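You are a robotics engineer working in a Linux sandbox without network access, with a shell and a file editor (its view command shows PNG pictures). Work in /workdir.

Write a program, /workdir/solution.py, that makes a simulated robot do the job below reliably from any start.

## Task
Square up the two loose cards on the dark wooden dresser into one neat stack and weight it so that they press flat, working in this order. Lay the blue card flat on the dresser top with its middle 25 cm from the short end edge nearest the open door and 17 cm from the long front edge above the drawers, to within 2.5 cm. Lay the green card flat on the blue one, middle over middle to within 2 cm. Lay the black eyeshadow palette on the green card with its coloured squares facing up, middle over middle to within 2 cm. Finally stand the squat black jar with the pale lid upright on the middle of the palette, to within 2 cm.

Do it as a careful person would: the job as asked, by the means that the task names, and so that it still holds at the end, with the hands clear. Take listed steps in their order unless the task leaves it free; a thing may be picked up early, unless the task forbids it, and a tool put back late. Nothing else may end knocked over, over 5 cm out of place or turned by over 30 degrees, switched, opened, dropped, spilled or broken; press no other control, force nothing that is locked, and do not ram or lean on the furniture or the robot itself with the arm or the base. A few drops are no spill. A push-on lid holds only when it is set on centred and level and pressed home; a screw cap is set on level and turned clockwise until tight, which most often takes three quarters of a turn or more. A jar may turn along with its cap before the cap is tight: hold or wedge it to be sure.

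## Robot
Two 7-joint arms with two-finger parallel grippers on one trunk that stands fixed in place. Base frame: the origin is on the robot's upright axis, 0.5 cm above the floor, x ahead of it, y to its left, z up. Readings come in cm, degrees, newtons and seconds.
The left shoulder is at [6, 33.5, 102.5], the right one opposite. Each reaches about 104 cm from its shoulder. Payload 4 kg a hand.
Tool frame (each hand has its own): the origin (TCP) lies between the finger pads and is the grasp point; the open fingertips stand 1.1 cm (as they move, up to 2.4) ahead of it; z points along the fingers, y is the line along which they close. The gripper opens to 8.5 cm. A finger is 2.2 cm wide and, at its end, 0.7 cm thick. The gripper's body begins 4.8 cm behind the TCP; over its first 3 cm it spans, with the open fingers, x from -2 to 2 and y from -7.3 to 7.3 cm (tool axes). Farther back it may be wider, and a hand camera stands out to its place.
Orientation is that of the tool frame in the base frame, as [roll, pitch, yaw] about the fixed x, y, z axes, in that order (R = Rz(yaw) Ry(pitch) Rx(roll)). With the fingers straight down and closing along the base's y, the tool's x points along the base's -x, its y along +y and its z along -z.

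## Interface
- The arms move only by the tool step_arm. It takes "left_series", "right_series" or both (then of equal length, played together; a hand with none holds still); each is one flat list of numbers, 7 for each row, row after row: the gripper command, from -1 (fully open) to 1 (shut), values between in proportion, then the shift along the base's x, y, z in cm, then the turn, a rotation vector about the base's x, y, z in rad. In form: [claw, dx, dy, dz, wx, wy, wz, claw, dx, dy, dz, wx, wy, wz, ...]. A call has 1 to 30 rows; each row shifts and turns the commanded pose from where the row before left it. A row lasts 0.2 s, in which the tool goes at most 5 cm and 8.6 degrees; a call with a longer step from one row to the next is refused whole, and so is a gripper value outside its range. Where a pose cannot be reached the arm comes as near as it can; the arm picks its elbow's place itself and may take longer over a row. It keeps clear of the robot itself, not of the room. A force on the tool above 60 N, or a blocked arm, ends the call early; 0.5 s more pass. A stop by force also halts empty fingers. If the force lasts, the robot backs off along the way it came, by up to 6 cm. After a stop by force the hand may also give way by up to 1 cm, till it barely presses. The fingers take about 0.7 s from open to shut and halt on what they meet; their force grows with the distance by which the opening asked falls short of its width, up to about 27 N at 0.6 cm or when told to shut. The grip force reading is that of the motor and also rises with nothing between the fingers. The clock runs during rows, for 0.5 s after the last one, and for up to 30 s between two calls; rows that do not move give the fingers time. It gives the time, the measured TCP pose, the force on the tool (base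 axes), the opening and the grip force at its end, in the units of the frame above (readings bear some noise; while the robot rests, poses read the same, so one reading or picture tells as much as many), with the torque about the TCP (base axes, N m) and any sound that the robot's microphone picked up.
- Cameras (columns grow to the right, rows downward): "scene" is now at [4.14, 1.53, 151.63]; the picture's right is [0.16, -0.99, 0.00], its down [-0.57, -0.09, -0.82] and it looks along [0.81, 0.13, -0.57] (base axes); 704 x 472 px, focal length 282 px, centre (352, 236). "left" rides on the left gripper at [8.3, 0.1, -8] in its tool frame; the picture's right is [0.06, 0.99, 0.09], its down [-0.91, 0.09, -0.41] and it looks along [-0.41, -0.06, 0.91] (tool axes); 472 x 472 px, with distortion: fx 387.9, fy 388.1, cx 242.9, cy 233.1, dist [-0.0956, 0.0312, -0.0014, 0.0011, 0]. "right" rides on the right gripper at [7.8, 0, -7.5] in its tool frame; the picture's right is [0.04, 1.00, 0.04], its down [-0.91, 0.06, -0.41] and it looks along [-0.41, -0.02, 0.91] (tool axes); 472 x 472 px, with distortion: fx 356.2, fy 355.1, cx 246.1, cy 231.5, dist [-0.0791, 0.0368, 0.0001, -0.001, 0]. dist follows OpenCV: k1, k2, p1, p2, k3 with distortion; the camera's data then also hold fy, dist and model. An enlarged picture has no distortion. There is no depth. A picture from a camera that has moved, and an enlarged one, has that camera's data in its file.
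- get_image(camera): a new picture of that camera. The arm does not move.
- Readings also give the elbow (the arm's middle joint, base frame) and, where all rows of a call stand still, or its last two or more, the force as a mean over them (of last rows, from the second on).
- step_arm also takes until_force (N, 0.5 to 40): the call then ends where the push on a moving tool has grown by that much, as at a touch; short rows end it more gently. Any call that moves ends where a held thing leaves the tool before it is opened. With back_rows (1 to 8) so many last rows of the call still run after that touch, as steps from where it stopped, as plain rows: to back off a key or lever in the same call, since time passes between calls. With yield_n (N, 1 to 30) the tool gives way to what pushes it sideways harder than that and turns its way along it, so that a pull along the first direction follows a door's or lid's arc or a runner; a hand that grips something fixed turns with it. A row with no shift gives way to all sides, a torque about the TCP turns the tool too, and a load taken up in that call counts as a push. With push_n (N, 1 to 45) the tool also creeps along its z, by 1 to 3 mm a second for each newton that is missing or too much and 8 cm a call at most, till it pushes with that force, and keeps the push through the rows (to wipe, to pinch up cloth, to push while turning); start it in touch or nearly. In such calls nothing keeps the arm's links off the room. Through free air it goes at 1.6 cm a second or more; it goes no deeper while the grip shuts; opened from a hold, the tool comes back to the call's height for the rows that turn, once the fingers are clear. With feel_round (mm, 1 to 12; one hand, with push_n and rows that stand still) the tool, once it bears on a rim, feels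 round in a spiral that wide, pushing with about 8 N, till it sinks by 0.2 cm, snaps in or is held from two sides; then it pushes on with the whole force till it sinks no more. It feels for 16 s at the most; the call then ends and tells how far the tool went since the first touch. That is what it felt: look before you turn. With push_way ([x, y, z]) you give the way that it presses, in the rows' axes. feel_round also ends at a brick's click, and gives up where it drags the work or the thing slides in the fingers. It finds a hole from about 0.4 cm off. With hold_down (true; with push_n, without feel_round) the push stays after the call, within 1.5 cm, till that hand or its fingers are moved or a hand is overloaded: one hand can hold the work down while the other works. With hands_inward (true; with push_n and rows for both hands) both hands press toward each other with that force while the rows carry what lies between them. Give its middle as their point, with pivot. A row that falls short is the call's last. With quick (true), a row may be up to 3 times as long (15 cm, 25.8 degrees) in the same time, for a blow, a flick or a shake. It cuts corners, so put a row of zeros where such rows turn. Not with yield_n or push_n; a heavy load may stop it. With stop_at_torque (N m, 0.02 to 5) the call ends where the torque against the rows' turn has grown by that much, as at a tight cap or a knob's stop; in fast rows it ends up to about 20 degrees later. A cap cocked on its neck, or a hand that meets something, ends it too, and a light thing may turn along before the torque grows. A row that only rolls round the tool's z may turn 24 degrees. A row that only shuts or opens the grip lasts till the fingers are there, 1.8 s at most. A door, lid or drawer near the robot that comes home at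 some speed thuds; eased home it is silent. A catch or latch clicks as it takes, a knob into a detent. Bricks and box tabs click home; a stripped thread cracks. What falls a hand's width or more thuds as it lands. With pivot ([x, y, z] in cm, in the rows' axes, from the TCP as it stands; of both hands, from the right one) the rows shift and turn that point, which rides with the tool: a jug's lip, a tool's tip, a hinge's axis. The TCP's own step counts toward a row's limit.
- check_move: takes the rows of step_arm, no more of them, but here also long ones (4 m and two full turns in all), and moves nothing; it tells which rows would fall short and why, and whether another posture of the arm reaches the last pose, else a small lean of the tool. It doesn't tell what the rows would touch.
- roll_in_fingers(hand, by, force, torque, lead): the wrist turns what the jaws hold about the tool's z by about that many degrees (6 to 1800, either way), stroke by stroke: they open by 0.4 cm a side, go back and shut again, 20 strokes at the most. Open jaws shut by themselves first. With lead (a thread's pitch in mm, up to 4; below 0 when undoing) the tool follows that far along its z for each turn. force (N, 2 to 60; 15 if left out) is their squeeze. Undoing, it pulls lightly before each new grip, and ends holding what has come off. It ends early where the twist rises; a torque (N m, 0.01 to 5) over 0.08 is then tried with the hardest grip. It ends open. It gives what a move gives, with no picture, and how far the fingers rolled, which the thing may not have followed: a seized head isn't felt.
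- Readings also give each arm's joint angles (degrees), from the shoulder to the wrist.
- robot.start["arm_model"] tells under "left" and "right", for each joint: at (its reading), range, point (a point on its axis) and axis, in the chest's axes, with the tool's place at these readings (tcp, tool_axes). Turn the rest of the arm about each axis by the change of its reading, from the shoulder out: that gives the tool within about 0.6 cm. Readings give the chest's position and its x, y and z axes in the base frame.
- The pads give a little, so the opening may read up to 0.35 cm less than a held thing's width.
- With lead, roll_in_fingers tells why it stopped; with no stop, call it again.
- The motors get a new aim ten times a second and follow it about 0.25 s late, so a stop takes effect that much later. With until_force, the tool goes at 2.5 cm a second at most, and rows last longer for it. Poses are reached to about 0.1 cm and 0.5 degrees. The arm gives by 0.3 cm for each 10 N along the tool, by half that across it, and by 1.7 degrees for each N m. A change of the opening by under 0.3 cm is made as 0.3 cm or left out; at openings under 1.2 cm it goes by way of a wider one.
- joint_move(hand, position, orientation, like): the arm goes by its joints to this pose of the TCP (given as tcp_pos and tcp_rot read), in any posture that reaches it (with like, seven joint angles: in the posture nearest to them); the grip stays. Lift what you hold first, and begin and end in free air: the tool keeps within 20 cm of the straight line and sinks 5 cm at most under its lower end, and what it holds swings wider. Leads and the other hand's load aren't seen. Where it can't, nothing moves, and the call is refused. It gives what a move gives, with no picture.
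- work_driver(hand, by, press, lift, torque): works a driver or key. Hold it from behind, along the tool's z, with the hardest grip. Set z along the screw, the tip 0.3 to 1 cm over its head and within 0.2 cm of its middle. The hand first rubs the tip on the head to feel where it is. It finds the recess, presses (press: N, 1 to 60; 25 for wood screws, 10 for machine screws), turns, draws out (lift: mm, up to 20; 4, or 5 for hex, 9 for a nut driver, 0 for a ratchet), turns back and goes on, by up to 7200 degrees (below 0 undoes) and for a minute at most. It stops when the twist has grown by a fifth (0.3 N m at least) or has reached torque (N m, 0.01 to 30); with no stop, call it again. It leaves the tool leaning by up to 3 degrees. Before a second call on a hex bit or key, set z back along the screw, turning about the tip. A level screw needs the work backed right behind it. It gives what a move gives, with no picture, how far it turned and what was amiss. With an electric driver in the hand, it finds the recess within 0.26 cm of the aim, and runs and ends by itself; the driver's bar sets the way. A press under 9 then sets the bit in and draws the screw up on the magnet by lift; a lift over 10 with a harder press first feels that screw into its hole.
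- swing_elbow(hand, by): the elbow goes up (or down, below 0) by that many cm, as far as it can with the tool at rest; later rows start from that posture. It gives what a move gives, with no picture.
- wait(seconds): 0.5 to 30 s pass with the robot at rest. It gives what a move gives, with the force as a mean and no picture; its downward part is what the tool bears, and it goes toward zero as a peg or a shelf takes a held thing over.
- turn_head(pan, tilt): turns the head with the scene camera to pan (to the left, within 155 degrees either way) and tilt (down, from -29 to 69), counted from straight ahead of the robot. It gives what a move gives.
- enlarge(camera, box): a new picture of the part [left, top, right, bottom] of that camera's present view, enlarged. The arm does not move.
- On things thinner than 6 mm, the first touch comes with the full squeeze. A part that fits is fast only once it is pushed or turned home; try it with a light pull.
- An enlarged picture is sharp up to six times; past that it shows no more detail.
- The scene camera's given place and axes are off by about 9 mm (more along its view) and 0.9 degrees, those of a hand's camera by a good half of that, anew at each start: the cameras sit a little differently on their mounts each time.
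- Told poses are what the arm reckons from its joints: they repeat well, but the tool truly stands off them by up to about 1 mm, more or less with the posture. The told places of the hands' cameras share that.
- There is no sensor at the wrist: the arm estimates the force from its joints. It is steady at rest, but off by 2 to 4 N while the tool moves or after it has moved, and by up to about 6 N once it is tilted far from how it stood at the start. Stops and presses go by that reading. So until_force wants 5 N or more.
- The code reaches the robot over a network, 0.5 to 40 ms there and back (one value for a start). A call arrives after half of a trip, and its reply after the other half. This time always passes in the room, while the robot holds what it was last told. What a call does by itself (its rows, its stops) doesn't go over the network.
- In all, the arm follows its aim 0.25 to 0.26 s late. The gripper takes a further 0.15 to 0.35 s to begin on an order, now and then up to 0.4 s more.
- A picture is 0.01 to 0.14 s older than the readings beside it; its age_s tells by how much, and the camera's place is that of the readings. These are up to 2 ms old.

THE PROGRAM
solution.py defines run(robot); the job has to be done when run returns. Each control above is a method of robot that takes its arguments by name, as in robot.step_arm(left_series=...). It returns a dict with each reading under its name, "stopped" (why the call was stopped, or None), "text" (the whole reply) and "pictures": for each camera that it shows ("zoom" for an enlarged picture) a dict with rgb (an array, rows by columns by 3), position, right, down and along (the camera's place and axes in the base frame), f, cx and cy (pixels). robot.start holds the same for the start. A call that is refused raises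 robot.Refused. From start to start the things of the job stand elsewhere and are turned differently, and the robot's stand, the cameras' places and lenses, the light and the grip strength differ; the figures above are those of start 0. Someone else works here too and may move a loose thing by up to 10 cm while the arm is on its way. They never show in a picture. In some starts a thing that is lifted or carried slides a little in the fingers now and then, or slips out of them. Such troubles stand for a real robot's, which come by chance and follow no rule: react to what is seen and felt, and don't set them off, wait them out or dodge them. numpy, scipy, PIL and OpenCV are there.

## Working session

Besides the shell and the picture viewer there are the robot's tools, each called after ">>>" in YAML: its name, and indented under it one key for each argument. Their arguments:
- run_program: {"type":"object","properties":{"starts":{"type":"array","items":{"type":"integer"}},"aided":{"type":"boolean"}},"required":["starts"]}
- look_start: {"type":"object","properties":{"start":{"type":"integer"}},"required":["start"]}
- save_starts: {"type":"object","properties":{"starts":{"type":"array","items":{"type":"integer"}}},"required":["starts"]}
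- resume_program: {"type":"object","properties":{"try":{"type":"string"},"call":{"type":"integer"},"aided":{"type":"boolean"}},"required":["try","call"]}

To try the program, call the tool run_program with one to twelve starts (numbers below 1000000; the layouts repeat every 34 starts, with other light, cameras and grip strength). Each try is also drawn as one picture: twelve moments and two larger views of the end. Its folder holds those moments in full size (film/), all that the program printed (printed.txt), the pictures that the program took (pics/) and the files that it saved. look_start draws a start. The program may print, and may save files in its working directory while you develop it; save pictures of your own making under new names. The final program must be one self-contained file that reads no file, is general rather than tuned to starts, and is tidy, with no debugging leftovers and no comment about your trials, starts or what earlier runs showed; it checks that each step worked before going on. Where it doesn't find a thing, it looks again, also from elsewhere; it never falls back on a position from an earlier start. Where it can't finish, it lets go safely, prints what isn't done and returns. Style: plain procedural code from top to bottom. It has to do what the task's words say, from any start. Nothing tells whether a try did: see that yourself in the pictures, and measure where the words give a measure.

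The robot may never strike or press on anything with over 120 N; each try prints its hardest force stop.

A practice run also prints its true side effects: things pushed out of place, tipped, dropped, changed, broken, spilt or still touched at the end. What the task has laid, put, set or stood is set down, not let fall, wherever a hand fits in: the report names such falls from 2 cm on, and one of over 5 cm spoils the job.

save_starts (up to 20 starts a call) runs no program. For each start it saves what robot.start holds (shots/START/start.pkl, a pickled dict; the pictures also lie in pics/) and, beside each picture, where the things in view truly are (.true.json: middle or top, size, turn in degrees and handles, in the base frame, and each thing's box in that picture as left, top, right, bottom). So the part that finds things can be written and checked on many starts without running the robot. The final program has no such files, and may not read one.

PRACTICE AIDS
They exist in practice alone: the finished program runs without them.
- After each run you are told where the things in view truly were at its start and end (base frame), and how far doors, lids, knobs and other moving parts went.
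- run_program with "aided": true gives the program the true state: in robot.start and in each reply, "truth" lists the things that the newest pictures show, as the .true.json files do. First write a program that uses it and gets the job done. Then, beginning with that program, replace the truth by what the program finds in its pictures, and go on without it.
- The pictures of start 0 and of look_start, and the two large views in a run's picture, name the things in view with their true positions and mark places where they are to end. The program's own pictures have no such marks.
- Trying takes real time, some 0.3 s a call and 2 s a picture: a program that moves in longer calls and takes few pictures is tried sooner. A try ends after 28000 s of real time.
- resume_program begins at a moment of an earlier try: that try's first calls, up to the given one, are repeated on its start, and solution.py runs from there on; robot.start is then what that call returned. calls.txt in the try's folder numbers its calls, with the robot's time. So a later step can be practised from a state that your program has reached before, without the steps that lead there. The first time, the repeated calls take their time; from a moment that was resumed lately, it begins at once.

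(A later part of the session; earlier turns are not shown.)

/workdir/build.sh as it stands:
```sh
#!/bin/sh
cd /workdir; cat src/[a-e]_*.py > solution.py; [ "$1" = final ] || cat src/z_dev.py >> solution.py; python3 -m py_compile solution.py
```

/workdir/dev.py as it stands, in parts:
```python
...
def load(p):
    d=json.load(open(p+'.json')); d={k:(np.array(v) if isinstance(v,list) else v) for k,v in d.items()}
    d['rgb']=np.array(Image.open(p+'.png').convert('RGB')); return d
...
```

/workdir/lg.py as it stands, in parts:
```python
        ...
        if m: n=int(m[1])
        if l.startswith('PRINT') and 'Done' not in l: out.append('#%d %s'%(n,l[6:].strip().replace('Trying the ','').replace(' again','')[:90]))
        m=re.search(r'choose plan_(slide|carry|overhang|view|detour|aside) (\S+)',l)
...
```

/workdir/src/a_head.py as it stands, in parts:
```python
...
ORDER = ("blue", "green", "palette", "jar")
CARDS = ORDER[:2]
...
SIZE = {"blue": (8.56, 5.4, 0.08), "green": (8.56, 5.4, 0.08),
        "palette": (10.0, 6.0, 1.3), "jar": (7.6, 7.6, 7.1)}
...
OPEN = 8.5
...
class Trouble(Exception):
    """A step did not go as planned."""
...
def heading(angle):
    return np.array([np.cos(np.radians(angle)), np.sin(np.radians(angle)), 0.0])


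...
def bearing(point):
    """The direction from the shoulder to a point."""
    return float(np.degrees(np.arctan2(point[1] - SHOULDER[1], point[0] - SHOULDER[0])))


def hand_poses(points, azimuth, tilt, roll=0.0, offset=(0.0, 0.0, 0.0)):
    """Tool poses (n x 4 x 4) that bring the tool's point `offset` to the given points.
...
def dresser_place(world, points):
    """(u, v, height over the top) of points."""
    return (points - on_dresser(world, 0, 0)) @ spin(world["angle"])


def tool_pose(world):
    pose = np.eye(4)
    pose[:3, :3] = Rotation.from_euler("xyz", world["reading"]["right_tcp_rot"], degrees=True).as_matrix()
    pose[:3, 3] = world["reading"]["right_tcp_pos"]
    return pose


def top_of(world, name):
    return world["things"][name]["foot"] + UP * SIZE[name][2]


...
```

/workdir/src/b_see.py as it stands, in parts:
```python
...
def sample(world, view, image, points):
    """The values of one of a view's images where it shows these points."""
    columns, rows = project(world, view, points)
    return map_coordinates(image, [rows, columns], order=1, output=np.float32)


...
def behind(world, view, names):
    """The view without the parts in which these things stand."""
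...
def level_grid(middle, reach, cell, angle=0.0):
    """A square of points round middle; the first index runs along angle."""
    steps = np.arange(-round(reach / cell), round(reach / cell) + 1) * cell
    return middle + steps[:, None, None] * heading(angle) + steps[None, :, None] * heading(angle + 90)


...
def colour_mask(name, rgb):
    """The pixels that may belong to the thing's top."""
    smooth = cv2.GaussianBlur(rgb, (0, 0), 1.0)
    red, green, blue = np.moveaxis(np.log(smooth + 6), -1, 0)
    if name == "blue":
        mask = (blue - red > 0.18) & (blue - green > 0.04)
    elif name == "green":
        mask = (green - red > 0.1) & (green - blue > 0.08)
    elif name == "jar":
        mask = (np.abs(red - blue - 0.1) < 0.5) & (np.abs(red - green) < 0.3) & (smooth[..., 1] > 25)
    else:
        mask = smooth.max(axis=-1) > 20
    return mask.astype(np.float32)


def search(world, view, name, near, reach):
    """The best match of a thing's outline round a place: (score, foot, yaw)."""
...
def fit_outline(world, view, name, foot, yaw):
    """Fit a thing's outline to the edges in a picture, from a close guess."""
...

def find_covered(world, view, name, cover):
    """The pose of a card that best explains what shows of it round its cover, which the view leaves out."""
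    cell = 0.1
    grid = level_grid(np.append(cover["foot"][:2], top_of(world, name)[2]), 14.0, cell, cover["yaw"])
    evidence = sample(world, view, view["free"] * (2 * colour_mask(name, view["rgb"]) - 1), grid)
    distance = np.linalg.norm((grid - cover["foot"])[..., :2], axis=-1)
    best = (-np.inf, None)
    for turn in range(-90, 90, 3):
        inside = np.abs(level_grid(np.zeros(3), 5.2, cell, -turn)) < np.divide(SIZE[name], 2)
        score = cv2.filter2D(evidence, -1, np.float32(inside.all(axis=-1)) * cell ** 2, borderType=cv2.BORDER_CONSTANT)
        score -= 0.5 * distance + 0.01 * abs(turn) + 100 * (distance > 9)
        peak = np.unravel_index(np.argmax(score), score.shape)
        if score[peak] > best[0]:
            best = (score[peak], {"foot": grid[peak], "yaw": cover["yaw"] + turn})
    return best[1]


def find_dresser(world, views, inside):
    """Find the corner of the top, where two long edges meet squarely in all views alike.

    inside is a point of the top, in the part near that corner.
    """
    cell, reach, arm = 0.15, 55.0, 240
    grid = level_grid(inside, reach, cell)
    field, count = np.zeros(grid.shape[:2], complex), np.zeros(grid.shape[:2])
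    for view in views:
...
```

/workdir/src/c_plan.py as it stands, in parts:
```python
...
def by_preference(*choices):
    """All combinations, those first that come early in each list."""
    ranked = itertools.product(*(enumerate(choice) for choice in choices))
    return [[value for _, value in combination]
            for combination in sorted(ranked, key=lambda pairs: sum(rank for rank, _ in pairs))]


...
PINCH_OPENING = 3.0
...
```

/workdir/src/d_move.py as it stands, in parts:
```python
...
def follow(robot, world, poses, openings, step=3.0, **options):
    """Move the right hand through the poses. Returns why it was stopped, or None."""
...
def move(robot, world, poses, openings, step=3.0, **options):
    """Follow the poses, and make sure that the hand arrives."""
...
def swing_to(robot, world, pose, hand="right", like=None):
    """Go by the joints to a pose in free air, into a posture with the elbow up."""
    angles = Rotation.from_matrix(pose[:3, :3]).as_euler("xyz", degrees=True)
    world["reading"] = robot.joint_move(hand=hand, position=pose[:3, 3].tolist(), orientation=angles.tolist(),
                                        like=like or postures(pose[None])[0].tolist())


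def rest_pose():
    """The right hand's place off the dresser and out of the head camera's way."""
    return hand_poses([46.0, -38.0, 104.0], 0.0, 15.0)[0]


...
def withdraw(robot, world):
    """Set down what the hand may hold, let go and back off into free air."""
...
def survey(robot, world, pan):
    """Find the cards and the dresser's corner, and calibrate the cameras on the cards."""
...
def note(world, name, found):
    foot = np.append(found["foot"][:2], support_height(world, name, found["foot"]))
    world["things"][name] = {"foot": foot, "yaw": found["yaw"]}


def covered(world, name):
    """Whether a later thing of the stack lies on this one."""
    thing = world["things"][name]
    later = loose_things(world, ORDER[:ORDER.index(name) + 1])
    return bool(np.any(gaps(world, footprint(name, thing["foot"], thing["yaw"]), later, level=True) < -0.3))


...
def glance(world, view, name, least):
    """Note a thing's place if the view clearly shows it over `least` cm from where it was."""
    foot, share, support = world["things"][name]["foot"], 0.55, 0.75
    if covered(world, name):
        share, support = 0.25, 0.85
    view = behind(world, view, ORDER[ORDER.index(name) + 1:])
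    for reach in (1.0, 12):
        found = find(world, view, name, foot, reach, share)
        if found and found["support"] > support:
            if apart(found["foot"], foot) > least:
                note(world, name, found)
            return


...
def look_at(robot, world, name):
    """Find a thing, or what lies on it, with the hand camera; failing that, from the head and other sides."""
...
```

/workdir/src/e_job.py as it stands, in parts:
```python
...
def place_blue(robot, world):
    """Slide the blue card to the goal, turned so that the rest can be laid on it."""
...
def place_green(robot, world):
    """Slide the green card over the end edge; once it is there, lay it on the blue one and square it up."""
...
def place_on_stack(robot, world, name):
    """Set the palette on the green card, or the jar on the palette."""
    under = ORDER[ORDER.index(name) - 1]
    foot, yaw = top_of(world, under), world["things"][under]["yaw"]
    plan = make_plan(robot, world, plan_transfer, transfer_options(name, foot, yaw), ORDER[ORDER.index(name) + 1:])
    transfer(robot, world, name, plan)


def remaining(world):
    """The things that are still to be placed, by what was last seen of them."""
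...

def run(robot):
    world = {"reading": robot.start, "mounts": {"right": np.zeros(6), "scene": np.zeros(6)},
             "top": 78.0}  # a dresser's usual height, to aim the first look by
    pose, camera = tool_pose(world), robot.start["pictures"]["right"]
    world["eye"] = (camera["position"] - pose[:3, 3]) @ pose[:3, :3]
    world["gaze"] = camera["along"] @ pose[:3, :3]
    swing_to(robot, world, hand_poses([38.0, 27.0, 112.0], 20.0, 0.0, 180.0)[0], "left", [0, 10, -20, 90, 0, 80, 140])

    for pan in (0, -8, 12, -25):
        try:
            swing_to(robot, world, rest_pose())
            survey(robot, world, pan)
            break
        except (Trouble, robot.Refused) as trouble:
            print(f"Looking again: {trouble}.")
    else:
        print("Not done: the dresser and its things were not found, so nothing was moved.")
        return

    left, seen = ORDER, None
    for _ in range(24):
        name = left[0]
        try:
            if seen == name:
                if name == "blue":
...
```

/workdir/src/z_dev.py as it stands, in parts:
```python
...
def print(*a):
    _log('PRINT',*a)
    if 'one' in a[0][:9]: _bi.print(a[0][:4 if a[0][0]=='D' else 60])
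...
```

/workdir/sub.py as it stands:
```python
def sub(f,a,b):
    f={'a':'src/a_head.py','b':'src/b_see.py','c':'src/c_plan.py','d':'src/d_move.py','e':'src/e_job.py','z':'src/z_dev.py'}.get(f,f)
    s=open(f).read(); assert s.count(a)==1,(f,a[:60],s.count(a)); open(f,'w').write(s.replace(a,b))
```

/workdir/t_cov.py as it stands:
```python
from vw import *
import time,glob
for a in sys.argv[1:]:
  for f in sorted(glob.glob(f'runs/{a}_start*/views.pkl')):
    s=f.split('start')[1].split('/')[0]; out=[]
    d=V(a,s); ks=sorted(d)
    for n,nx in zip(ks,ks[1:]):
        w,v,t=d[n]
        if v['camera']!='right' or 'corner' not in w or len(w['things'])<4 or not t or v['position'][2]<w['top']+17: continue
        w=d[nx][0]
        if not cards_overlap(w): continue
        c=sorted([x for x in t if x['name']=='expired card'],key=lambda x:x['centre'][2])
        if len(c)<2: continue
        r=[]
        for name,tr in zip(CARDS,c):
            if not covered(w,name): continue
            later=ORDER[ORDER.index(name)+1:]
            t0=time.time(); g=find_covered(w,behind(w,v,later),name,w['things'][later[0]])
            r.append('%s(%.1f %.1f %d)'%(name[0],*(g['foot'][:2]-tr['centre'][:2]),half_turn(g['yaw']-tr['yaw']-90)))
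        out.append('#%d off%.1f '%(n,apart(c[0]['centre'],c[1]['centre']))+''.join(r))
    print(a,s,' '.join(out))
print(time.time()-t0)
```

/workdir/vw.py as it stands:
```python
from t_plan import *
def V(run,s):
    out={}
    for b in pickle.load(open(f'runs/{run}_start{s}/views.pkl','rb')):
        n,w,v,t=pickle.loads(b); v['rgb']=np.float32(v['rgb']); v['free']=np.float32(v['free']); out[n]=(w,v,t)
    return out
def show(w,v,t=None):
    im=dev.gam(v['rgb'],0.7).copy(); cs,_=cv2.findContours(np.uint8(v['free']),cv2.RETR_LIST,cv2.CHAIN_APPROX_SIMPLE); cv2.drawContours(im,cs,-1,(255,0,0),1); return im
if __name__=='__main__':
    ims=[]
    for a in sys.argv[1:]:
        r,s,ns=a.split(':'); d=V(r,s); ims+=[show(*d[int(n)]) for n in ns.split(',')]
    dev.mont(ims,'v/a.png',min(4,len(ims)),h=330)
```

```bash
cd /workdir && python3 vw.py 018:45:70,74,82 && python3 lg.py 018 45 72 88 | cut -c1-130 | grep -v enlarge
```

```text
#72 146.5 2 [74.08 -1.17 91.49] F [-0.6 0.1 2.9] w 8.48 0.0 
#73 150.0 8 ['until_force'] [74.32 -1.17 84.12] F [0.2 -0.7 1.9] w 8.48 0.1 
#74 get_image exp[83.2 -20.6 78.2] -71/90 exp[72.8 -0.2 78.2] -135/90 eye[77.4 -32.0 78.8] -143/0 bod[66.4 -17.5 81.5] -126/0
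 find right green r2 NONE score 0.28 [74.1 -1.69 78.02] 134.8 sup 0.50 seen 1.00 sc 1.014 
PRINT Trying the green again: the green is not where it was.
#75 150.9 1 [74.29 -1.13 84.1] F [0.0 -0.6 1.7] w 8.52 0.1 
#76 152.2 3 [72.15 -2.17 92.09] F [-0.5 0.0 0.5] w 8.52 0.0 
#77 153.1 2 [70.36 -0.72 92.73] F [0.1 1.0 -0.1] w 8.52 0.0 
#78 get_image exp[83.2 -20.6 78.2] -71/90 exp[72.8 -0.2 78.2] -135/90 eye[77.4 -32.0 78.8] -143/0 bod[66.4 -17.5 81.5] -126/0
 find right green r13 ok score 0.98 [72.61 -0.28 78.02] 135.1 sup 1.00 seen 1.00 sc 1.010 
 choose plan_transfer 1.93 ['palette' [83.1 -20.6 78.0] 19.1 0 0 24 0.0 0.4] 
 choose plan_overhang 0.88 [18 21] 
 choose plan_slide 0.79 ['green' [71.0 0.2 78.0] -32.4 0.0 0.0] 
#80 158.2 2 [74.15 -1.26 91.71] F [-0.4 0.8 0.2] w 8.52 0.1 
#81 161.8 8 ['until_force'] [74.17 -1.24 84.0] F [-0.1 -0.1 2.7] w 8.52 0.1 
#82 get_image exp[83.2 -20.6 78.2] -71/90 exp[72.8 -0.2 78.2] -135/90 eye[77.4 -32.0 78.8] -143/0 bod[66.4 -17.5 81.5] -126/0
 find right green r2 NONE score 0.28 [74.23 -1.78 78.02] 135.0 sup 0.49 seen 1.00 sc 1.015 
#84 165.2 1 [74.18 -1.24 84.01] F [-0.1 -0.1 2.7] w 3.8 0.0 
#85 166.7 3 ['until_force'] [74.31 -1.22 81.53] F [0.4 0.4 1.7] w 3.8 0.1 
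#86 169.4 18 ['until_force'] [74.32 -1.18 80.6] F [0.4 0.6 1.9] w 3.8 0.0 11 : the force on the tool changed by as much as was ask
 touch_down 0.04 
#87 171.8 9 ['push_n'] [73.13 -0.55 80.55] F [2.4 -2.0 8.7] w 3.88 1.5 
#88 173.3 5 [72.35 -0.13 90.76] F [0.1 0.4 1.5] w 3.8 0.0 
```

View /workdir/v/a.png

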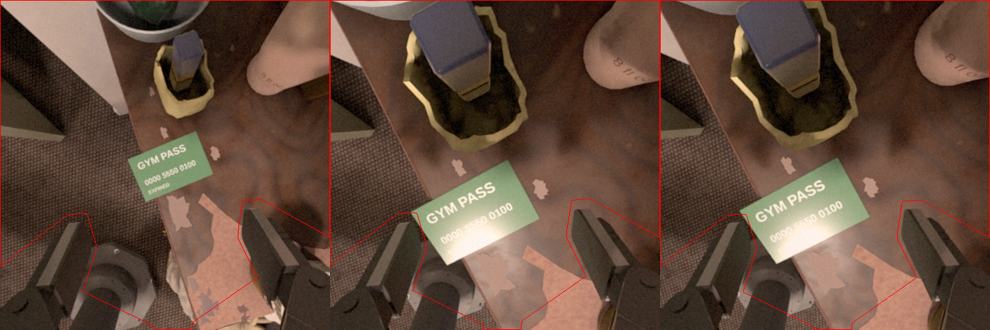

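```bash
cd /workdir && cat t_find.py; cat > /tmp/a.py <<'E'
import sys; sys.path.insert(0,'/workdir')
from vw import *
w,v,t=V('018',45)[74]; g=w['things']['green']
sm=cv2.GaussianBlur(v['rgb'],(0,0),1.5)
for b in (-3.1,-2.3,-1,0,1,2.3,3.1):
    print(b,[tuple(int(sample(w,v,sm[...,c],(g['foot']+a*heading(g['yaw'])+b*heading(g['yaw']+90))[None])[0]) for c in range(3)) for a in (-3.8,-2,0,2,3.8)])
E
python3 /tmp/a.py
```

```text
"""re-run find on recorded views where truth is known"""
from vw import *
from multiprocessing import Pool
def TT(t):
    T=[x for x in t or [] if x['name'] in('expired card','eyeshadow palette','body butter jar')]
    return dict(zip(ORDER,T)) if len(T)==4 else {}
def one(a):
    f,names=a; run,s=f.split('/')[1].split('_start'); out=[]
    for n,(w,v,t) in V(run,s).items():
        if not w['mounts']['right'].any(): continue
        for name,x in TT(t).items():
            if name not in names: continue
            foot=np.array(x['centre'])-UP*{'jar':3.4,'palette':.6}.get(name,0)
            if abs(foot[2]-w['top'])<.3: foot[2]=w['top']
            pts=foot+UP*SIZE[name][2]+outline(name,x['yaw']+90*(name in CARDS),1,v['position']-foot)[0]
            if sample(w,v,v['free'],pts).mean()<.6: continue
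            sc,ft,yaw=search(w,v,name,foot,3); r=fit_outline(w,v,name,ft,yaw)
            out.append((name,v['camera'],run,s,n,round(np.linalg.norm(v['position']-foot)),round(sc,2),round(r['support'],2),round(apart(r['foot'],foot),2)))
    return out
if __name__=='__main__':
    names=sys.argv[1].split(','); fs=[f for r in sys.argv[2:] for f in glob.glob(f'runs/{r}_start*/views.pkl')]
    R=sum(Pool(8).map(one,[(f,names) for f in fs]),[])
    for name in names:
        r=[x for x in R if x[0]==name and x[1]=='right']; A=np.array([x[6:] for x in r]); print(name,len(r),np.percentile(A,[5,50,95],axis=0).T.round(2).tolist())
        for x in sorted(r,key=lambda x:x[6])[:6]: print('  ',*x[2:])
-3.1 [(53, 30, 21), (87, 58, 45), (102, 69, 55), (107, 72, 56), (41, 27, 19)]
-2.3 [(74, 94, 60), (108, 133, 88), (120, 141, 96), (123, 143, 97), (115, 138, 92)]
-1 [(106, 132, 88), (175, 179, 142), (168, 171, 131), (157, 162, 122), (131, 147, 103)]
0 [(116, 140, 93), (144, 155, 112), (193, 187, 150), (190, 184, 146), (153, 159, 117)]
1 [(121, 143, 97), (194, 189, 154), (252, 232, 202), (253, 235, 207), (188, 182, 144)]
2.3 [(125, 146, 100), (177, 178, 137), (253, 242, 231), (254, 240, 229), (248, 226, 193)]
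3.1 [(116, 80, 65), (143, 107, 90), (180, 145, 127), (158, 122, 104), (34, 25, 16)]
```

```bash
cd /workdir && cat > /tmp/a.py <<'E'
import sys; sys.path.insert(0,'/workdir')
from sub import sub
sub('b','''    """The pixels that may belong to the thing's top."""''','''    """The pixels that may belong to the thing's top; where glare hides the colour, they count in part."""''')
sub('b','''    return mask.astype(np.float32)''','''    return np.maximum(mask, 0.38 * (smooth.min(axis=-1) > 90)).astype(np.float32)''')
s=open('src/b_see.py').read(); a=s.index('def find_covered'); b=s.index('def find_dresser')
s=s[:a]+'''def find_covered(world, view, name):
    """The nearest pose of a card that explains what shows of it; the view leaves out what lies on it."""
    cell, top, yaw = 0.1, top_of(world, name), world["things"][name]["yaw"]
    grid = level_grid(top, 17.0, cell, yaw)
    evidence = sample(world, view, view["free"] * (2 * colour_mask(name, view["rgb"]) - 1), grid) * cell ** 2
    distance = np.linalg.norm(grid - top, axis=-1)
    best = (-np.inf, None)
    for turn in range(-90, 90, 3):
        inside = np.all(np.abs(level_grid(np.zeros(3), 5.2, cell, -turn)) < np.divide(SIZE[name], 2), axis=-1)
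        score = cv2.filter2D(evidence, -1, np.float32(inside), borderType=cv2.BORDER_CONSTANT)
        score -= 0.5 * distance + 0.01 * abs(turn) + 100 * (distance > 12)
        peak = np.unravel_index(np.argmax(score), score.shape)
        if score[peak] > best[0]:
            best = (score[peak], {"foot": grid[peak], "yaw": yaw + turn})
    return best[1]


'''+s[b:]
open('src/b_see.py','w').write(s)
sub('d','''    foot, share, support = world["things"][name]["foot"], 0.55, 0.75
    if covered(world, name):
        share, support = 0.25, 0.85
    view = behind(world, view, ORDER[ORDER.index(name) + 1:])
    for reach in (1.0, 12):
''','''    foot, share, support = world["things"][name]["foot"], 0.55, 0.75
    view = behind(world, view, ORDER[ORDER.index(name) + 1:])
    if covered(world, name):
        share, support = 0.25, 0.85
        if name in CARDS:
            if view["camera"] == "right":
                note(world, name, find_covered(world, view, name))
            return
    for reach in (1.0, 12):
''')
E
python3 /tmp/a.py; ./build.sh final; python3 t_find.py blue,green 016 013 2>&1 | tail -15
sed -i 's/find_covered(w,behind(w,v,later),name,w\[.things.\]\[later\[0\]\])/find_covered(w,behind(w,v,later),name)/' t_cov.py
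sed -i "s/print(a,s,' '.join(out))/o=[x for i,x in enumerate(out) if i==0 or x.split(' ',1)[1][:6]!=out[i-1].split(' ',1)[1][:6]]; print(a,s,' '.join(o+out[-1:]))/" t_cov.py; python3 t_cov.py 018; python3 - <<'E'
from vw import *
for n in (74,82):
    w,v,t=V('018',45)[n]; g=w['things']['green']; sc,ft,yaw=search(w,v,'green',g['foot'],2); r=fit_outline(w,v,'green',ft,yaw); print(sc,ft,r['foot'],r['support'],r['colour'])
E
```

```text
blue 173 [[0.07, 0.85, 0.99], [0.1, 1.0, 1.0], [0.03, 0.14, 2.84]]
   016 41 117 19 0.0 0.14 2.9
   016 11 127 18 0.01 0.18 1.2
   016 49 127 18 0.01 0.12 0.44
   016 47 139 18 0.01 0.16 0.89
   016 46 92 19 0.01 0.07 1.16
   013 2 204 18 0.02 0.1 2.69
green 166 [[0.06, 0.97, 0.99], [0.09, 1.0, 1.0], [0.03, 0.11, 2.94]]
   016 49 127 18 0.01 0.08 2.07
   016 41 117 19 0.01 0.16 2.87
   016 46 92 19 0.01 0.03 1.74
   016 11 127 18 0.02 0.07 2.44
   013 2 195 31 0.02 0.1 2.75
   013 2 204 17 0.02 0.09 2.36
018 35 #92 off4.7 b(0.1 -0.1 0) #125 off2.9 b(0.0 -0.1 1) #134 off1.8 b(0.1 -0.1 0) #143 off0.4 b(-0.2 -0.2 0) #193 off0.4 b(-0.1 0.0 0)g(-0.0 -0.0 0)
018 45 #108 off4.0 b(-0.2 0.0 0) #117 off1.7 b(-0.3 -0.0 0) #126 off1.2 b(-0.3 -0.0 0) #135 off0.9 b(-0.2 -0.0 0) #144 off0.8 b(-0.1 -0.0 0) #352 off0.8 b(-1.3 -0.5 0)g(-0.3 0.0 0)
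018 80 #66 off2.6 b(-0.0 0.1 0) #75 off0.9 b(-0.0 0.1 0) #84 off0.2 b(0.1 0.0 1) #138 off0.2 b(0.2 -0.1 -1)g(-0.0 0.1 0)
0.2769002914428711
0.6582862138748169 [72.76514987 -0.21303687 78.02428726] [72.56354594 -0.15158218 78.02428726] 0.9193548387096774 0.7715789393374795
0.6581750512123108 [72.76189273 -0.12881805 78.02428726] [72.58424175 -0.13963477 78.02428726] 0.9206349206349206 0.7755172334868332
```

```bash
cd /workdir && cat > /tmp/a.py <<'E'
import sys; sys.path.insert(0,'/workdir')
from sub import sub
sub('d','''            return
    raise Trouble("the hand fell short")''','''            return
        if np.linalg.norm(world["reading"]["right_wrist_force"]) > 16:
            break
    raise Trouble("the hand fell short")''')
sub('e','''down[0, :3, 1]), 0.0, 0.5)''','''down[0, :3, 1]), 0.0, 0.5, until_force=12)''')
sub('e','''    move(robot, world, down, openings, 1.5)
    move(robot, world, leave[0], PINCH_OPENING, 0.4)''','''    move(robot, world, down, openings, 1.5, until_force=12)
    move(robot, world, leave[0], PINCH_OPENING, 0.4, until_force=12)''')
sub('e','''(1.8 if covered''','''(1.6 if covered''')
sub('e','''        options = [[*worst, *rest] for rest in by_preference((0, -15, 15, -30, 30, -45, 45), (14, 30, 45))]''',
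'''        forward = worst[2] @ heading(bearing(worst[1])) < -0.5  # upright fingers would wedge the edge down
        options = [[*worst, *rest] for rest in by_preference((0, -15, 15, -30, 30, -45, 45),
                                                             (58, 45, 30, 14) if forward else (14, 30, 45))]''')
E
python3 /tmp/a.py; python3 - <<'E'
import glob,json,collections
S=collections.defaultdict(set)
for f in glob.glob('/workdir/shots/*/**/*.true.json',recursive=True):
    d=json.load(open(f)); d=d if isinstance(d,list) else d.get('things',d)
    for t in d:
        if t['name'] in('expired card','eyeshadow palette','body butter jar'): S[t['name']].add((tuple(t.get('size',())),round(t['tilt'])))
for k,v in S.items(): print(k,sorted(v)[:3],sorted(v)[-3:],len(v),{x[1] for x in v})
E
```

```text
expired card [((5.4, 0.1, 8.6), 90)] [((5.4, 0.1, 8.6), 90)] 1 {90}
eyeshadow palette [((10.0, 6.0, 1.3), 0)] [((10.0, 6.0, 1.3), 0)] 1 {0}
body butter jar [((7.6, 7.6, 6.8), 0)] [((7.6, 7.6, 6.8), 0)] 1 {0}
```

```bash
cd /workdir && cat > /tmp/a.py <<'E'
import sys; sys.path.insert(0,'/workdir')
from sub import sub
s=open('src/e_job.py').read(); a=s.index('def run(robot)')
s=s[:a]+'''def build_stack(robot, world):
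    """Look, take the next step and look again, till the stack stands. Returns what is not in place."""
    left, seen, troubles = ORDER, None, []
    for _ in range(36):
        name = left[0]
        try:
            if seen == name:
                if name == "blue":
                    place_blue(robot, world)
                elif name == "green":
                    place_green(robot, world)
                else:
                    place_on_stack(robot, world, name)
            look_at(robot, world, name)
            left, seen = remaining(world), name
        except (Trouble, robot.Refused) as trouble:
            troubles.append(f"At the {name}: {trouble}.")
            print(troubles[-1])
            seen = None
            withdraw(robot, world)
            if troubles.count(troubles[-1]) >= 5:
                break
        if not left:
            break
    return left


def run(robot):
    world = {"reading": robot.start, "mounts": {"right": np.zeros(6), "scene": np.zeros(6)},
             "top": 78.0}  # a dresser's usual height, to aim the first look by
    pose, camera = tool_pose(world), robot.start["pictures"]["right"]
    world["eye"] = (camera["position"] - pose[:3, 3]) @ pose[:3, :3]
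    world["gaze"] = camera["along"] @ pose[:3, :3]

    parked = hand_poses([38.0, 27.0, 112.0], 20.0, 0.0, 180.0)[0]
    for pan in (0, -8, 12, -4, -25, 6):
        try:
            swing_to(robot, world, parked, "left", [0, 10, -20, 90, 0, 80, 140])
            swing_to(robot, world, rest_pose())
            survey(robot, world, pan)
            break
        except (Trouble, robot.Refused) as trouble:
            print(f"Looking again: {trouble}.")
    else:
        print("Not done: the dresser and its things were not found, so nothing was moved.")
        return

    left = build_stack(robot, world)
    follow(robot, world, rest_pose(), OPEN, 4.0)
    print(f"Not done: {', '.join(left)} not in place." if left else "Done: the stack is built and weighted.")
'''
open('src/e_job.py','w').write(s)
sub('d','''        swing_to(robot, world, rest_pose())


# ---''','''        try:
            swing_to(robot, world, rest_pose())
        except robot.Refused:
            follow(robot, world, rest_pose(), opening)


# ---''')
E
python3 /tmp/a.py; ./build.sh
```

```text
(no output)
```

>>> run_program:
  starts: [16,17,18,19,20,21,34,23]
  aided: true

```text
start 16: the program ran to its end; ended at 235 s after 128 calls; force stops 0; side effects: yellow pouch tipped; blue lipstick tipped; blue lipstick was pushed out of place; yellow pouch was pushed out of place; picture: runs/019_start16/film.png
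truly, at the start (base frame, cm): expired card middle [67.3, -5.0, 78.3], turned -139.0 degrees; expired card middle [72.2, -1.6, 78.3], turned -135.0 degrees; eyeshadow palette middle [84.3, -27.5, 78.9], turned -138.0 degrees; body butter jar middle [65.9, -18.9, 81.6], turned -145.0 degrees; lid middle [65.9, -18.9, 84.7], turned -145.0 degrees; lipstick middle [80.0, -2.4, 82.9], turned -100.0 degrees
truly, at the end (base frame, cm): expired card middle [81.6, -19.8, 78.3], turned -52.0 degrees; expired card middle [71.3, -2.2, 78.3], turned -123.0 degrees; eyeshadow palette middle [84.3, -27.5, 78.9], turned -138.0 degrees; body butter jar middle [65.9, -18.9, 81.6], turned -145.0 degrees; lid middle [65.9, -18.9, 84.7], turned -145.0 degrees
truly, parts that move: dresser top left drawer slides from 0 (shut) to 306 (open) mm: 0 at the start, 0 to 0 on the way, 0 at the end; dresser middle left drawer slides from 0 (shut) to 306 (open) mm: 0 at the start, 0 to 0 on the way, 0 at the end
Not done: green, palette, jar not in place.
goal [ 81.5 -20.2  78.2]

start 17: the program ran to its end; ended at 276 s after 153 calls; force stops 0; side effects: none; picture: runs/019_start17/film.png
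truly, at the start (base frame, cm): expired card middle [66.2, -5.1, 77.3], turned -136.0 degrees; expired card middle [72.2, 0.0, 77.3], turned -145.0 degrees; eyeshadow palette middle [83.6, -21.3, 77.9], turned -141.0 degrees; body butter jar middle [63.6, -15.1, 80.7], turned -148.0 degrees; lid middle [63.6, -15.1, 83.7], turned -148.0 degrees; lipstick middle [77.9, 5.7, 81.9], turned -142.0 degrees; lipstick pouch middle [77.1, 5.4, 80.2], turned -142.0 degrees
truly, at the end (base frame, cm): expired card middle [81.0, -17.7, 77.3], turned -71.0 degrees; expired card middle [80.7, -17.6, 77.4], turned -66.0 degrees; eyeshadow palette middle [80.9, -17.6, 78.1], turned -157.0 degrees; body butter jar middle [80.8, -17.7, 82.2], turned -154.0 degrees; lid middle [80.8, -17.7, 85.2], turned -154.0 degrees
truly, parts that move: dresser top left drawer slides from 0 (shut) to 306 (open) mm: 0 at the start, 0 to 0 on the way, 0 at the end; dresser middle left drawer slides from 0 (shut) to 306 (open) mm: -0 at the start, -0 to -0 on the way, -0 at the end
Done
goal [ 79.9 -18.1  77.4]

start 18: the program ran to its end; ended at 307 s after 170 calls; force stops 0; side effects: none; picture: runs/019_start18/film.png
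truly, at the start (base frame, cm): expired card middle [71.4, 2.7, 77.3], turned -136.0 degrees; expired card middle [75.1, 7.5, 77.3], turned -135.0 degrees; eyeshadow palette middle [89.9, -17.9, 77.9], turned -141.0 degrees; body butter jar middle [70.4, -9.7, 80.7], turned -117.0 degrees; lid middle [70.4, -9.7, 83.7], turned -117.0 degrees; lipstick middle [82.1, 10.2, 81.9], turned -125.0 degrees; lipstick pouch middle [81.5, 9.6, 80.2], turned -125.0 degrees; shower cap middle [87.9, 19.4, 81.9], turned -154.0 degrees; hair tint bowl middle [88.2, 19.3, 80.1], turned -154.0 degrees; body lotion tube middle [90.0, 6.8, 86.5], turned -115.0 degrees
truly, at the end (base frame, cm): expired card middle [86.1, -9.5, 77.3], turned -67.0 degrees; expired card middle [85.9, -9.5, 77.4], turned -67.0 degrees; eyeshadow palette middle [85.9, -9.5, 78.1], turned -157.0 degrees; body butter jar middle [85.9, -9.6, 82.2], turned -120.0 degrees
truly, parts that move: dresser top left drawer slides from 0 (shut) to 306 (open) mm: 0 at the start, 0 to 0 on the way, 0 at the end; dresser middle left drawer slides from 0 (shut) to 306 (open) mm: 0 at the start, 0 to 0 on the way, 0 at the end
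Done
goal [ 85.8 -10.   77.4]

start 19: the program ran to its end; ended at 552 s after 301 calls; force stops 0; side effects: none; picture: runs/019_start19/film.png
truly, at the start (base frame, cm): expired card middle [71.0, -0.7, 78.3], turned -134.0 degrees; expired card middle [75.8, 5.6, 78.3], turned -131.0 degrees; eyeshadow palette middle [89.8, -23.2, 78.9], turned -136.0 degrees; body butter jar middle [71.1, -11.5, 81.7], turned -116.0 degrees; lid middle [71.1, -11.5, 84.7], turned -116.0 degrees; lipstick middle [81.5, 11.5, 82.9], turned -148.0 degrees; lipstick pouch middle [80.7, 11.2, 81.2], turned -148.0 degrees
truly, at the end (base frame, cm): expired card middle [94.9, -12.1, 78.3], turned -75.0 degrees; expired card middle [95.0, -12.1, 78.4], turned -75.0 degrees; eyeshadow palette middle [96.5, -12.0, 79.1], turned -176.0 degrees; body butter jar middle [78.3, -2.4, 81.7], turned -123.0 degrees
truly, parts that move: dresser top left drawer slides from 0 (shut) to 306 (open) mm: 0 at the start, 0 to 0 on the way, 0 at the end; dresser middle left drawer slides from 0 (shut) to 306 (open) mm: 0 at the start, 0 to 0 on the way, 0 at the end
Not done: blue, green, palette, jar not in place.
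goal [ 86.5 -11.8  78.2]

start 20: the program ran to its end; ended at 396 s after 204 calls; force stops 0; side effects: none; picture: runs/019_start20/film.png
truly, at the start (base frame, cm): expired card middle [71.3, -3.4, 78.5], turned -136.0 degrees; expired card middle [77.8, -0.3, 78.5], turned -138.0 degrees; eyeshadow palette middle [79.6, -28.2, 79.1], turned -140.0 degrees; body butter jar middle [70.8, -16.9, 81.9], turned -150.0 degrees; lid middle [70.8, -16.9, 84.9], turned -150.0 degrees; shower cap middle [84.0, 13.7, 83.1], turned 173.0 degrees
truly, at the end (base frame, cm): expired card middle [86.6, -17.6, 78.5], turned -67.0 degrees; expired card middle [86.0, -18.0, 78.6], turned -68.0 degrees; eyeshadow palette middle [86.0, -18.0, 79.3], turned -158.0 degrees; body butter jar middle [85.9, -18.0, 83.4], turned -153.0 degrees
truly, parts that move: dresser top left drawer slides from 0 (shut) to 306 (open) mm: 0 at the start, 0 to 0 on the way, 0 at the end; dresser middle left drawer slides from 0 (shut) to 306 (open) mm: 0 at the start, 0 to 0 on the way, 0 at the end
Done
goal [ 86.  -18.   78.5]

start 21: the program ran to its end; ended at 260 s after 133 calls; force stops 0; side effects: none; picture: runs/019_start21/film.png
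truly, at the start (base frame, cm): expired card middle [70.2, -0.6, 77.8], turned -142.0 degrees; expired card middle [73.8, 4.0, 77.8], turned -139.0 degrees; eyeshadow palette middle [77.8, -26.8, 78.4], turned -138.0 degrees; body butter jar middle [68.0, -11.4, 81.2], turned -140.0 degrees; lid middle [68.0, -11.4, 84.2], turned -140.0 degrees
truly, at the end (base frame, cm): expired card middle [84.6, -14.0, 77.8], turned -67.0 degrees; expired card middle [84.1, -14.1, 77.9], turned -66.0 degrees; eyeshadow palette middle [84.2, -14.2, 78.6], turned -156.0 degrees; body butter jar middle [84.1, -14.3, 82.7], turned -145.0 degrees
truly, parts that move: dresser top left drawer slides from 0 (shut) to 306 (open) mm: 0 at the start, 0 to 0 on the way, 0 at the end; dresser middle left drawer slides from 0 (shut) to 306 (open) mm: 0 at the start, 0 to 0 on the way, 0 at the end
Done
goal [ 84.  -13.9  77.8]

start 34: the program ran to its end; ended at 256 s after 142 calls; force stops 0; side effects: none; picture: runs/019_start34/film.png
truly, at the start (base frame, cm): expired card middle [63.4, 7.2, 77.5], turned -91.0 degrees; expired card middle [63.9, 14.5, 77.5], turned -94.0 degrees; eyeshadow palette middle [91.3, 5.6, 78.1], turned -99.0 degrees; body butter jar middle [71.1, -2.3, 80.9], turned -90.0 degrees; lipstick middle [65.6, 22.7, 82.1], turned -104.0 degrees; lipstick pouch middle [65.2, 22.0, 80.4], turned -104.0 degrees; shower cap middle [68.4, 32.6, 82.1], turned -103.0 degrees; hair tint bowl middle [68.6, 32.8, 80.3], turned -103.0 degrees; body lotion tube middle [76.5, 23.3, 86.7], turned -130.0 degrees; lid middle [71.1, -2.3, 83.9], turned -90.0 degrees
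truly, at the end (base frame, cm): expired card middle [83.8, 8.8, 77.5], turned -34.0 degrees; expired card middle [83.7, 8.6, 77.6], turned -34.0 degrees; eyeshadow palette middle [83.6, 8.9, 78.3], turned -125.0 degrees; body butter jar middle [83.7, 9.0, 82.4], turned -79.0 degrees; lipstick middle [65.6, 22.7, 82.1], turned -104.0 degrees; lipstick pouch middle [65.2, 22.0, 80.4], turned -104.0 degrees; shower cap middle [68.4, 32.6, 82.1], turned -103.0 degrees; hair tint bowl middle [68.6, 32.8, 80.3], turned -103.0 degrees
truly, parts that move: dresser top left drawer slides from 0 (shut) to 306 (open) mm: 0 at the start, 0 to 0 on the way, 0 at the end; dresser middle left drawer slides from 0 (shut) to 306 (open) mm: 0 at the start, 0 to 0 on the way, 0 at the end
Done
goal [83.8  8.7 77.4]

start 23: the program ran to its end; ended at 220 s after 119 calls; force stops 0; side effects: none; picture: runs/019_start23/film.png
truly, at the start (base frame, cm): expired card middle [67.3, 6.3, 78.3], turned -131.0 degrees; expired card middle [70.5, 12.3, 78.3], turned -127.0 degrees; eyeshadow palette middle [86.4, -13.5, 78.9], turned -125.0 degrees; body butter jar middle [65.2, -5.7, 81.7], turned -111.0 degrees; lipstick middle [77.4, 17.2, 82.9], turned -105.0 degrees; lid middle [65.2, -5.7, 84.7], turned -111.0 degrees; lipstick pouch middle [77.0, 16.4, 81.2], turned -105.0 degrees; shower cap middle [82.4, 25.4, 82.9], turned -129.0 degrees; hair tint bowl middle [82.7, 25.4, 81.1], turned -129.0 degrees; body lotion tube middle [86.7, 12.3, 87.5], turned -118.0 degrees
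truly, at the end (base frame, cm): expired card middle [82.0, -3.7, 78.3], turned -61.0 degrees; expired card middle [82.0, -3.9, 78.4], turned -61.0 degrees; eyeshadow palette middle [81.8, -3.9, 79.1], turned -151.0 degrees; body butter jar middle [81.9, -3.7, 83.2], turned -114.0 degrees
truly, parts that move: dresser top left drawer slides from 0 (shut) to 306 (open) mm: 0 at the start, 0 to 0 on the way, 0 at the end; dresser middle left drawer slides from 0 (shut) to 306 (open) mm: 0 at the start, 0 to 0 on the way, 0 at the end
Done
goal [82.9 -4.  78.3]
```

```bash
cd /workdir && sed -i "s/replace('Trying the ','')/replace('At the ','')/" lg.py; python3 lg.py 019 | cut -c1-900
```

```text
16 | #70 green: stopped in row 2 (right hand): the force on the tool changed by as much as was aske; #81 green: stopped in row 3 (right hand): the force on the tool changed by as much as was aske; #92 green: stopped in row 3 (right hand): the force on the tool changed by as much as was aske; #103 green: stopped in row 3 (right hand): the force on the tool changed by as much as was aske; #114 green: stopped in row 3 (right hand): the force on the tool changed by as much as was aske; #125 green: stopped in row 3 (right hand): the force on the tool changed by as much as was aske; #128 Not done: green, palette, jar not in place.; drawer [ 33.07  12.89 -15.92]
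17 | #39 blue: the palette had to be set aside.; drawer [ 33.16  12.92 -16.03]
18 | drawer [ 33.05  12.79 -15.98]
19 | #115 palette: the palette is not where it was.; #130 palette: stopped in row 3 (right hand): the held thing left the tool; the commanded pose i; #165 touch 1.75; #194 blue: the jar had to be set aside.; #215 blue: the green is not in sight.; #236 blue: the green is not in sight.; #257 blue: the green is not in sight.; #278 blue: the green is not in sight.; #299 blue: the green is not in sight.; #301 Not done: blue, green, palette, jar not in place.; drawer [ 33.04  12.59 -15.82]
20 | drawer [ 33.04  12.68 -15.9 ]
21 | drawer [ 33.02  12.69 -15.86]
23 | drawer [ 33.06  12.35 -15.92]
34 | #39 blue: the jar had to be set aside.; drawer [ 32.93  12.78 -15.78]
```

```bash
cd /workdir && python3 lg.py 019 16 36 82 | cut -c1-140 | grep -v enlarge | sed -E 's/ eye.*//' | head -64
```

```text
#36 92.6 2 [82.34 -18.33 91.9] F [-2.8 -0.3 -0.2] w 8.52 0.3 
#37 96.2 8 ['until_force'] [82.47 -18.43 84.2] F [-1.5 -0.6 0.6] w 8.52 0.1 
#38 get_image exp[80.5 -19.7 78.3] -54/90 exp[72.3 -1.5 78.3] -134/90
 find right blue r2 ok score 0.89 [ 80.47 -19.75 78.22] 35.6 sup 1.00 seen 0.69 sc 1.006 
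#40 99.3 1 [82.47 -18.45 84.24] F [-1.6 -0.9 0.7] w 3.8 0.0 
#41 100.9 3 ['until_force'] [82.39 -18.31 81.82] F [0.2 -0.2 0.8] w 3.8 0.1 
#42 103.3 19 ['until_force'] [82.45 -18.38 80.79] F [-2.1 -0.9 0.3] w 3.8 0.0 10 : the force on the tool changed by as much as was asked; th
 touch_down -0.02 
#43 105.3 7 ['push_n'] [83.52 -18.41 80.68] F [-6.5 -0.6 9.9] w 3.88 1.2 
#44 106.8 5 [83.35 -18.66 90.89] F [0.0 -1.1 -0.9] w 3.8 0.1 
#45 107.5 1 [83.5 -18.57 91.8] F [0.0 -2.3 -0.8] w 3.8 0.1 
#46 108.9 2 [77.6 -18.58 93.21] F [0.1 -0.4 -0.4] w 8.48 0.1 
#47 get_image exp[81.6 -19.8 78.3] -52/90 exp[72.3 -1.5 78.3] -134/90
 find right blue r13 ok score 0.99 [ 81.64 -19.84 78.22] 38.1 sup 1.00 seen 1.00 sc 1.008 
 choose plan_transfer 1.47 ['palette' [81.5 -20.2 78.2] 38.1 0 0 24 0.0 0.4] 
#49 112.5 6 [68.08 -1.16 93.05] F [-0.5 -1.4 -0.1] w 8.48 0.1 
#50 get_image exp[81.6 -19.8 78.3] -52/90 exp[72.3 -1.5 78.3] -134/90
 find right green r13 ok score 0.99 [72.44 -1.76 78.22] 136.3 sup 1.00 seen 1.00 sc 1.009 
 choose plan_transfer 1.47 ['palette' [81.5 -20.2 78.2] 38.1 0 0 24 0.0 0.4] 
 choose plan_overhang 0.77 [30 19] 
 choose plan_slide 1.10 ['green' [68.0 -0.5 78.2] -20.5 0.8 0.4] 
#52 118.7 2 [73.35 -2.87 91.78] F [-0.5 -1.6 -0.7] w 8.48 0.1 
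#53 122.2 8 ['until_force'] [73.29 -2.84 84.45] F [-0.3 -0.6 1.5] w 8.48 0.1 
#54 get_image exp[81.6 -19.8 78.3] -52/90 exp[72.3 -1.5 78.3] -134/90
 find right green r2 ok score 0.95 [72.29 -1.64 78.22] 136.4 sup 1.00 seen 0.87 sc 1.006 
#56 125.7 1 [73.37 -2.79 84.86] F [-2.2 -1.2 3.9] w 3.8 0.3 
#57 127.4 4 ['until_force'] [73.24 -2.93 81.38] F [-0.5 0.0 1.1] w 3.8 0.1 
#58 129.7 16 ['until_force'] [73.34 -2.95 80.79] F [-0.4 -0.8 0.3] w 3.8 1.0 9 : the force on the tool changed by as much as was asked; the 
 touch_down -0.02 
#59 132.2 10 ['push_n'] [70.6 -1.79 80.74] F [3.5 -1.2 9.6] w 3.92 0.8 
#60 133.8 5 [69.69 -1.73 90.82] F [-0.4 -1.7 -1.2] w 3.8 0.1 
#61 134.5 1 [70.08 -1.66 91.9] F [-1.8 -1.7 -1.7] w 3.8 0.1 
#62 136.1 3 [64.92 -0.43 93.15] F [-1.2 -0.6 -0.1] w 8.52 0.0 
#63 get_image exp[81.6 -19.8 78.3] -52/90 exp[69.4 -0.8 78.3] -125/90
 find right green r13 ok score 0.88 [69.47 -0.92 78.22] 144.6 sup 0.87 seen 1.00 sc 1.006 
 choose plan_transfer 1.47 ['palette' [81.5 -20.2 78.2] 38.1 0 0 24 0.0 0.4] 
 choose plan_overhang 0.77 [30 19] 
 choose plan_slide 1.30 ['green' [68.0 -0.5 78.2] -20.5 0.0 0.0] 
#65 140.6 3 [71.13 -2.21 91.79] F [-2.8 -0.7 -1.0] w 8.52 0.0 
#66 144.2 8 ['until_force'] [71.01 -2.14 84.18] F [-0.5 -0.5 1.5] w 8.52 0.0 
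#67 get_image exp[81.6 -19.8 78.3] -52/90 exp[69.4 -0.8 78.3] -125/90
 find right green r2 ok score 0.68 [69.42 -0.89 78.22] 144.5 sup 0.76 seen 0.71 sc 1.006 
#69 147.8 1 [71.11 -2.2 84.29] F [-2.1 -0.1 1.6] w 3.84 0.1 
#70 149.1 3 ['until_force'] [71.15 -2.17 83.85] F [-1.0 -0.6 -0.2] w 3.84 0.0 2 : the force on the tool changed by as much as was asked; the
PRINT At the green: 2 : the force on the tool changed by as much as was asked; the commanded pose now lies on the row's line as far along as
#71 150.4 1 [71.05 -2.13 83.89] F [-0.1 -0.2 -1.1] w 5.84 0.2 
#72 151.7 3 [68.82 -3.28 92.22] F [-1.6 -0.5 -0.8] w 5.84 0.1 
#73 152.8 3 [65.23 -0.49 93.25] F [0.0 -0.9 -0.3] w 8.52 0.0 
#74 get_image exp[81.6 -19.8 78.3] -52/90 exp[69.9 -1.8 78.3] -120/90
 find right green r13 ok score 0.88 [69.86 -1.86 78.22] 149.3 sup 0.87 seen 1.00 sc 1.004 
 choose plan_transfer 1.47 ['palette' [81.5 -20.2 78.2] 38.1 0 0 24 0.0 0.4] 
 choose plan_overhang 0.77 [30 19] 
 choose plan_slide 1.41 ['green' [68.0 -0.5 78.2] -20.5 0.0 0.0] 
#76 156.6 3 [71.67 -3.08 91.74] F [-1.3 0.9 0.1] w 8.52 0.1 
#77 160.1 8 ['until_force'] [71.66 -3.04 84.24] F [0.0 -0.8 0.2] w 8.52 0.1 
#78 get_image exp[81.6 -19.8 78.3] -52/90 exp[69.9 -1.8 78.3] -120/90
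 find right green r2 ok score 0.69 [69.88 -1.89 78.22] 149.1 sup 0.76 seen 0.73 sc 1.004 
#80 164.5 1 [71.61 -3.09 84.28] F [-1.0 -0.8 3.9] w 3.8 0.3 
#81 165.9 3 ['until_force'] [71.95 -2.76 83.81] F [-0.2 -2.1 1.4] w 3.88 0.2 3 : the force on the tool changed by as much as was asked; the 
PRINT At the green: 3 : the force on the tool changed by as much as was asked; the commanded pose now lies on the row's line as far along as
#82 167.8 1 [71.93 -2.8 83.86] F [-1.6 -0.6 0.1] w 5.88 0.0 
```

```bash
cd /workdir && python3 vw.py 019:16:50,54,63,67 && python3 - <<'E'
from vw import *
d=V('019',16)
for n in (4,5,50,54,63,67,74):
    if n not in d: continue
    w,v,t=d[n]; w=d[50][0]
    print(n,[(x['name'][:14],dresser_place(w,np.array(x['centre'])).round(1).tolist(),x['size'],round(x['yaw']-w['angle']),x['tilt']) for x in t if 'lips' in x['name'] or (n==50 and 'card' in x['name'])])
E
```

```text
4 []
5 []
50 [('expired card', [24.8, 17.3, 0.1], [5.4, 0.1, 8.6], -1, 90), ('expired card', [4.7, 21.7, 0.1], [5.4, 0.1, 8.6], -83, 90), ('lipstick', [10.3, 27.1, 4.7], [1.9, 1.9, 8.5], -49, 0), ('lipstick pouch', [10.6, 26.3, 2.9], [5.8, 4.6, 5.8], -49, 0)]
54 [('lipstick', [10.3, 27.1, 4.7], [1.9, 1.9, 8.5], -49, 0), ('lipstick pouch', [10.6, 26.3, 2.9], [5.8, 4.6, 5.8], -49, 0)]
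63 [('lipstick', [2.8, 25.9, 1.4], [1.9, 1.9, 8.5], -71, 90), ('lipstick pouch', [5.1, 25.7, 2.4], [5.8, 4.6, 5.8], -63, 90)]
67 [('lipstick pouch', [5.1, 25.7, 2.4], [5.8, 4.6, 5.8], -63, 90), ('lipstick', [2.8, 25.9, 1.4], [1.9, 1.9, 8.5], -71, 90)]
74 [('lipstick', [3.4, 25.6, 1.4], [1.9, 1.9, 8.5], -65, 90), ('lipstick pouch', [5.8, 25.7, 2.4], [5.8, 4.6, 5.8], -56, 90)]
```

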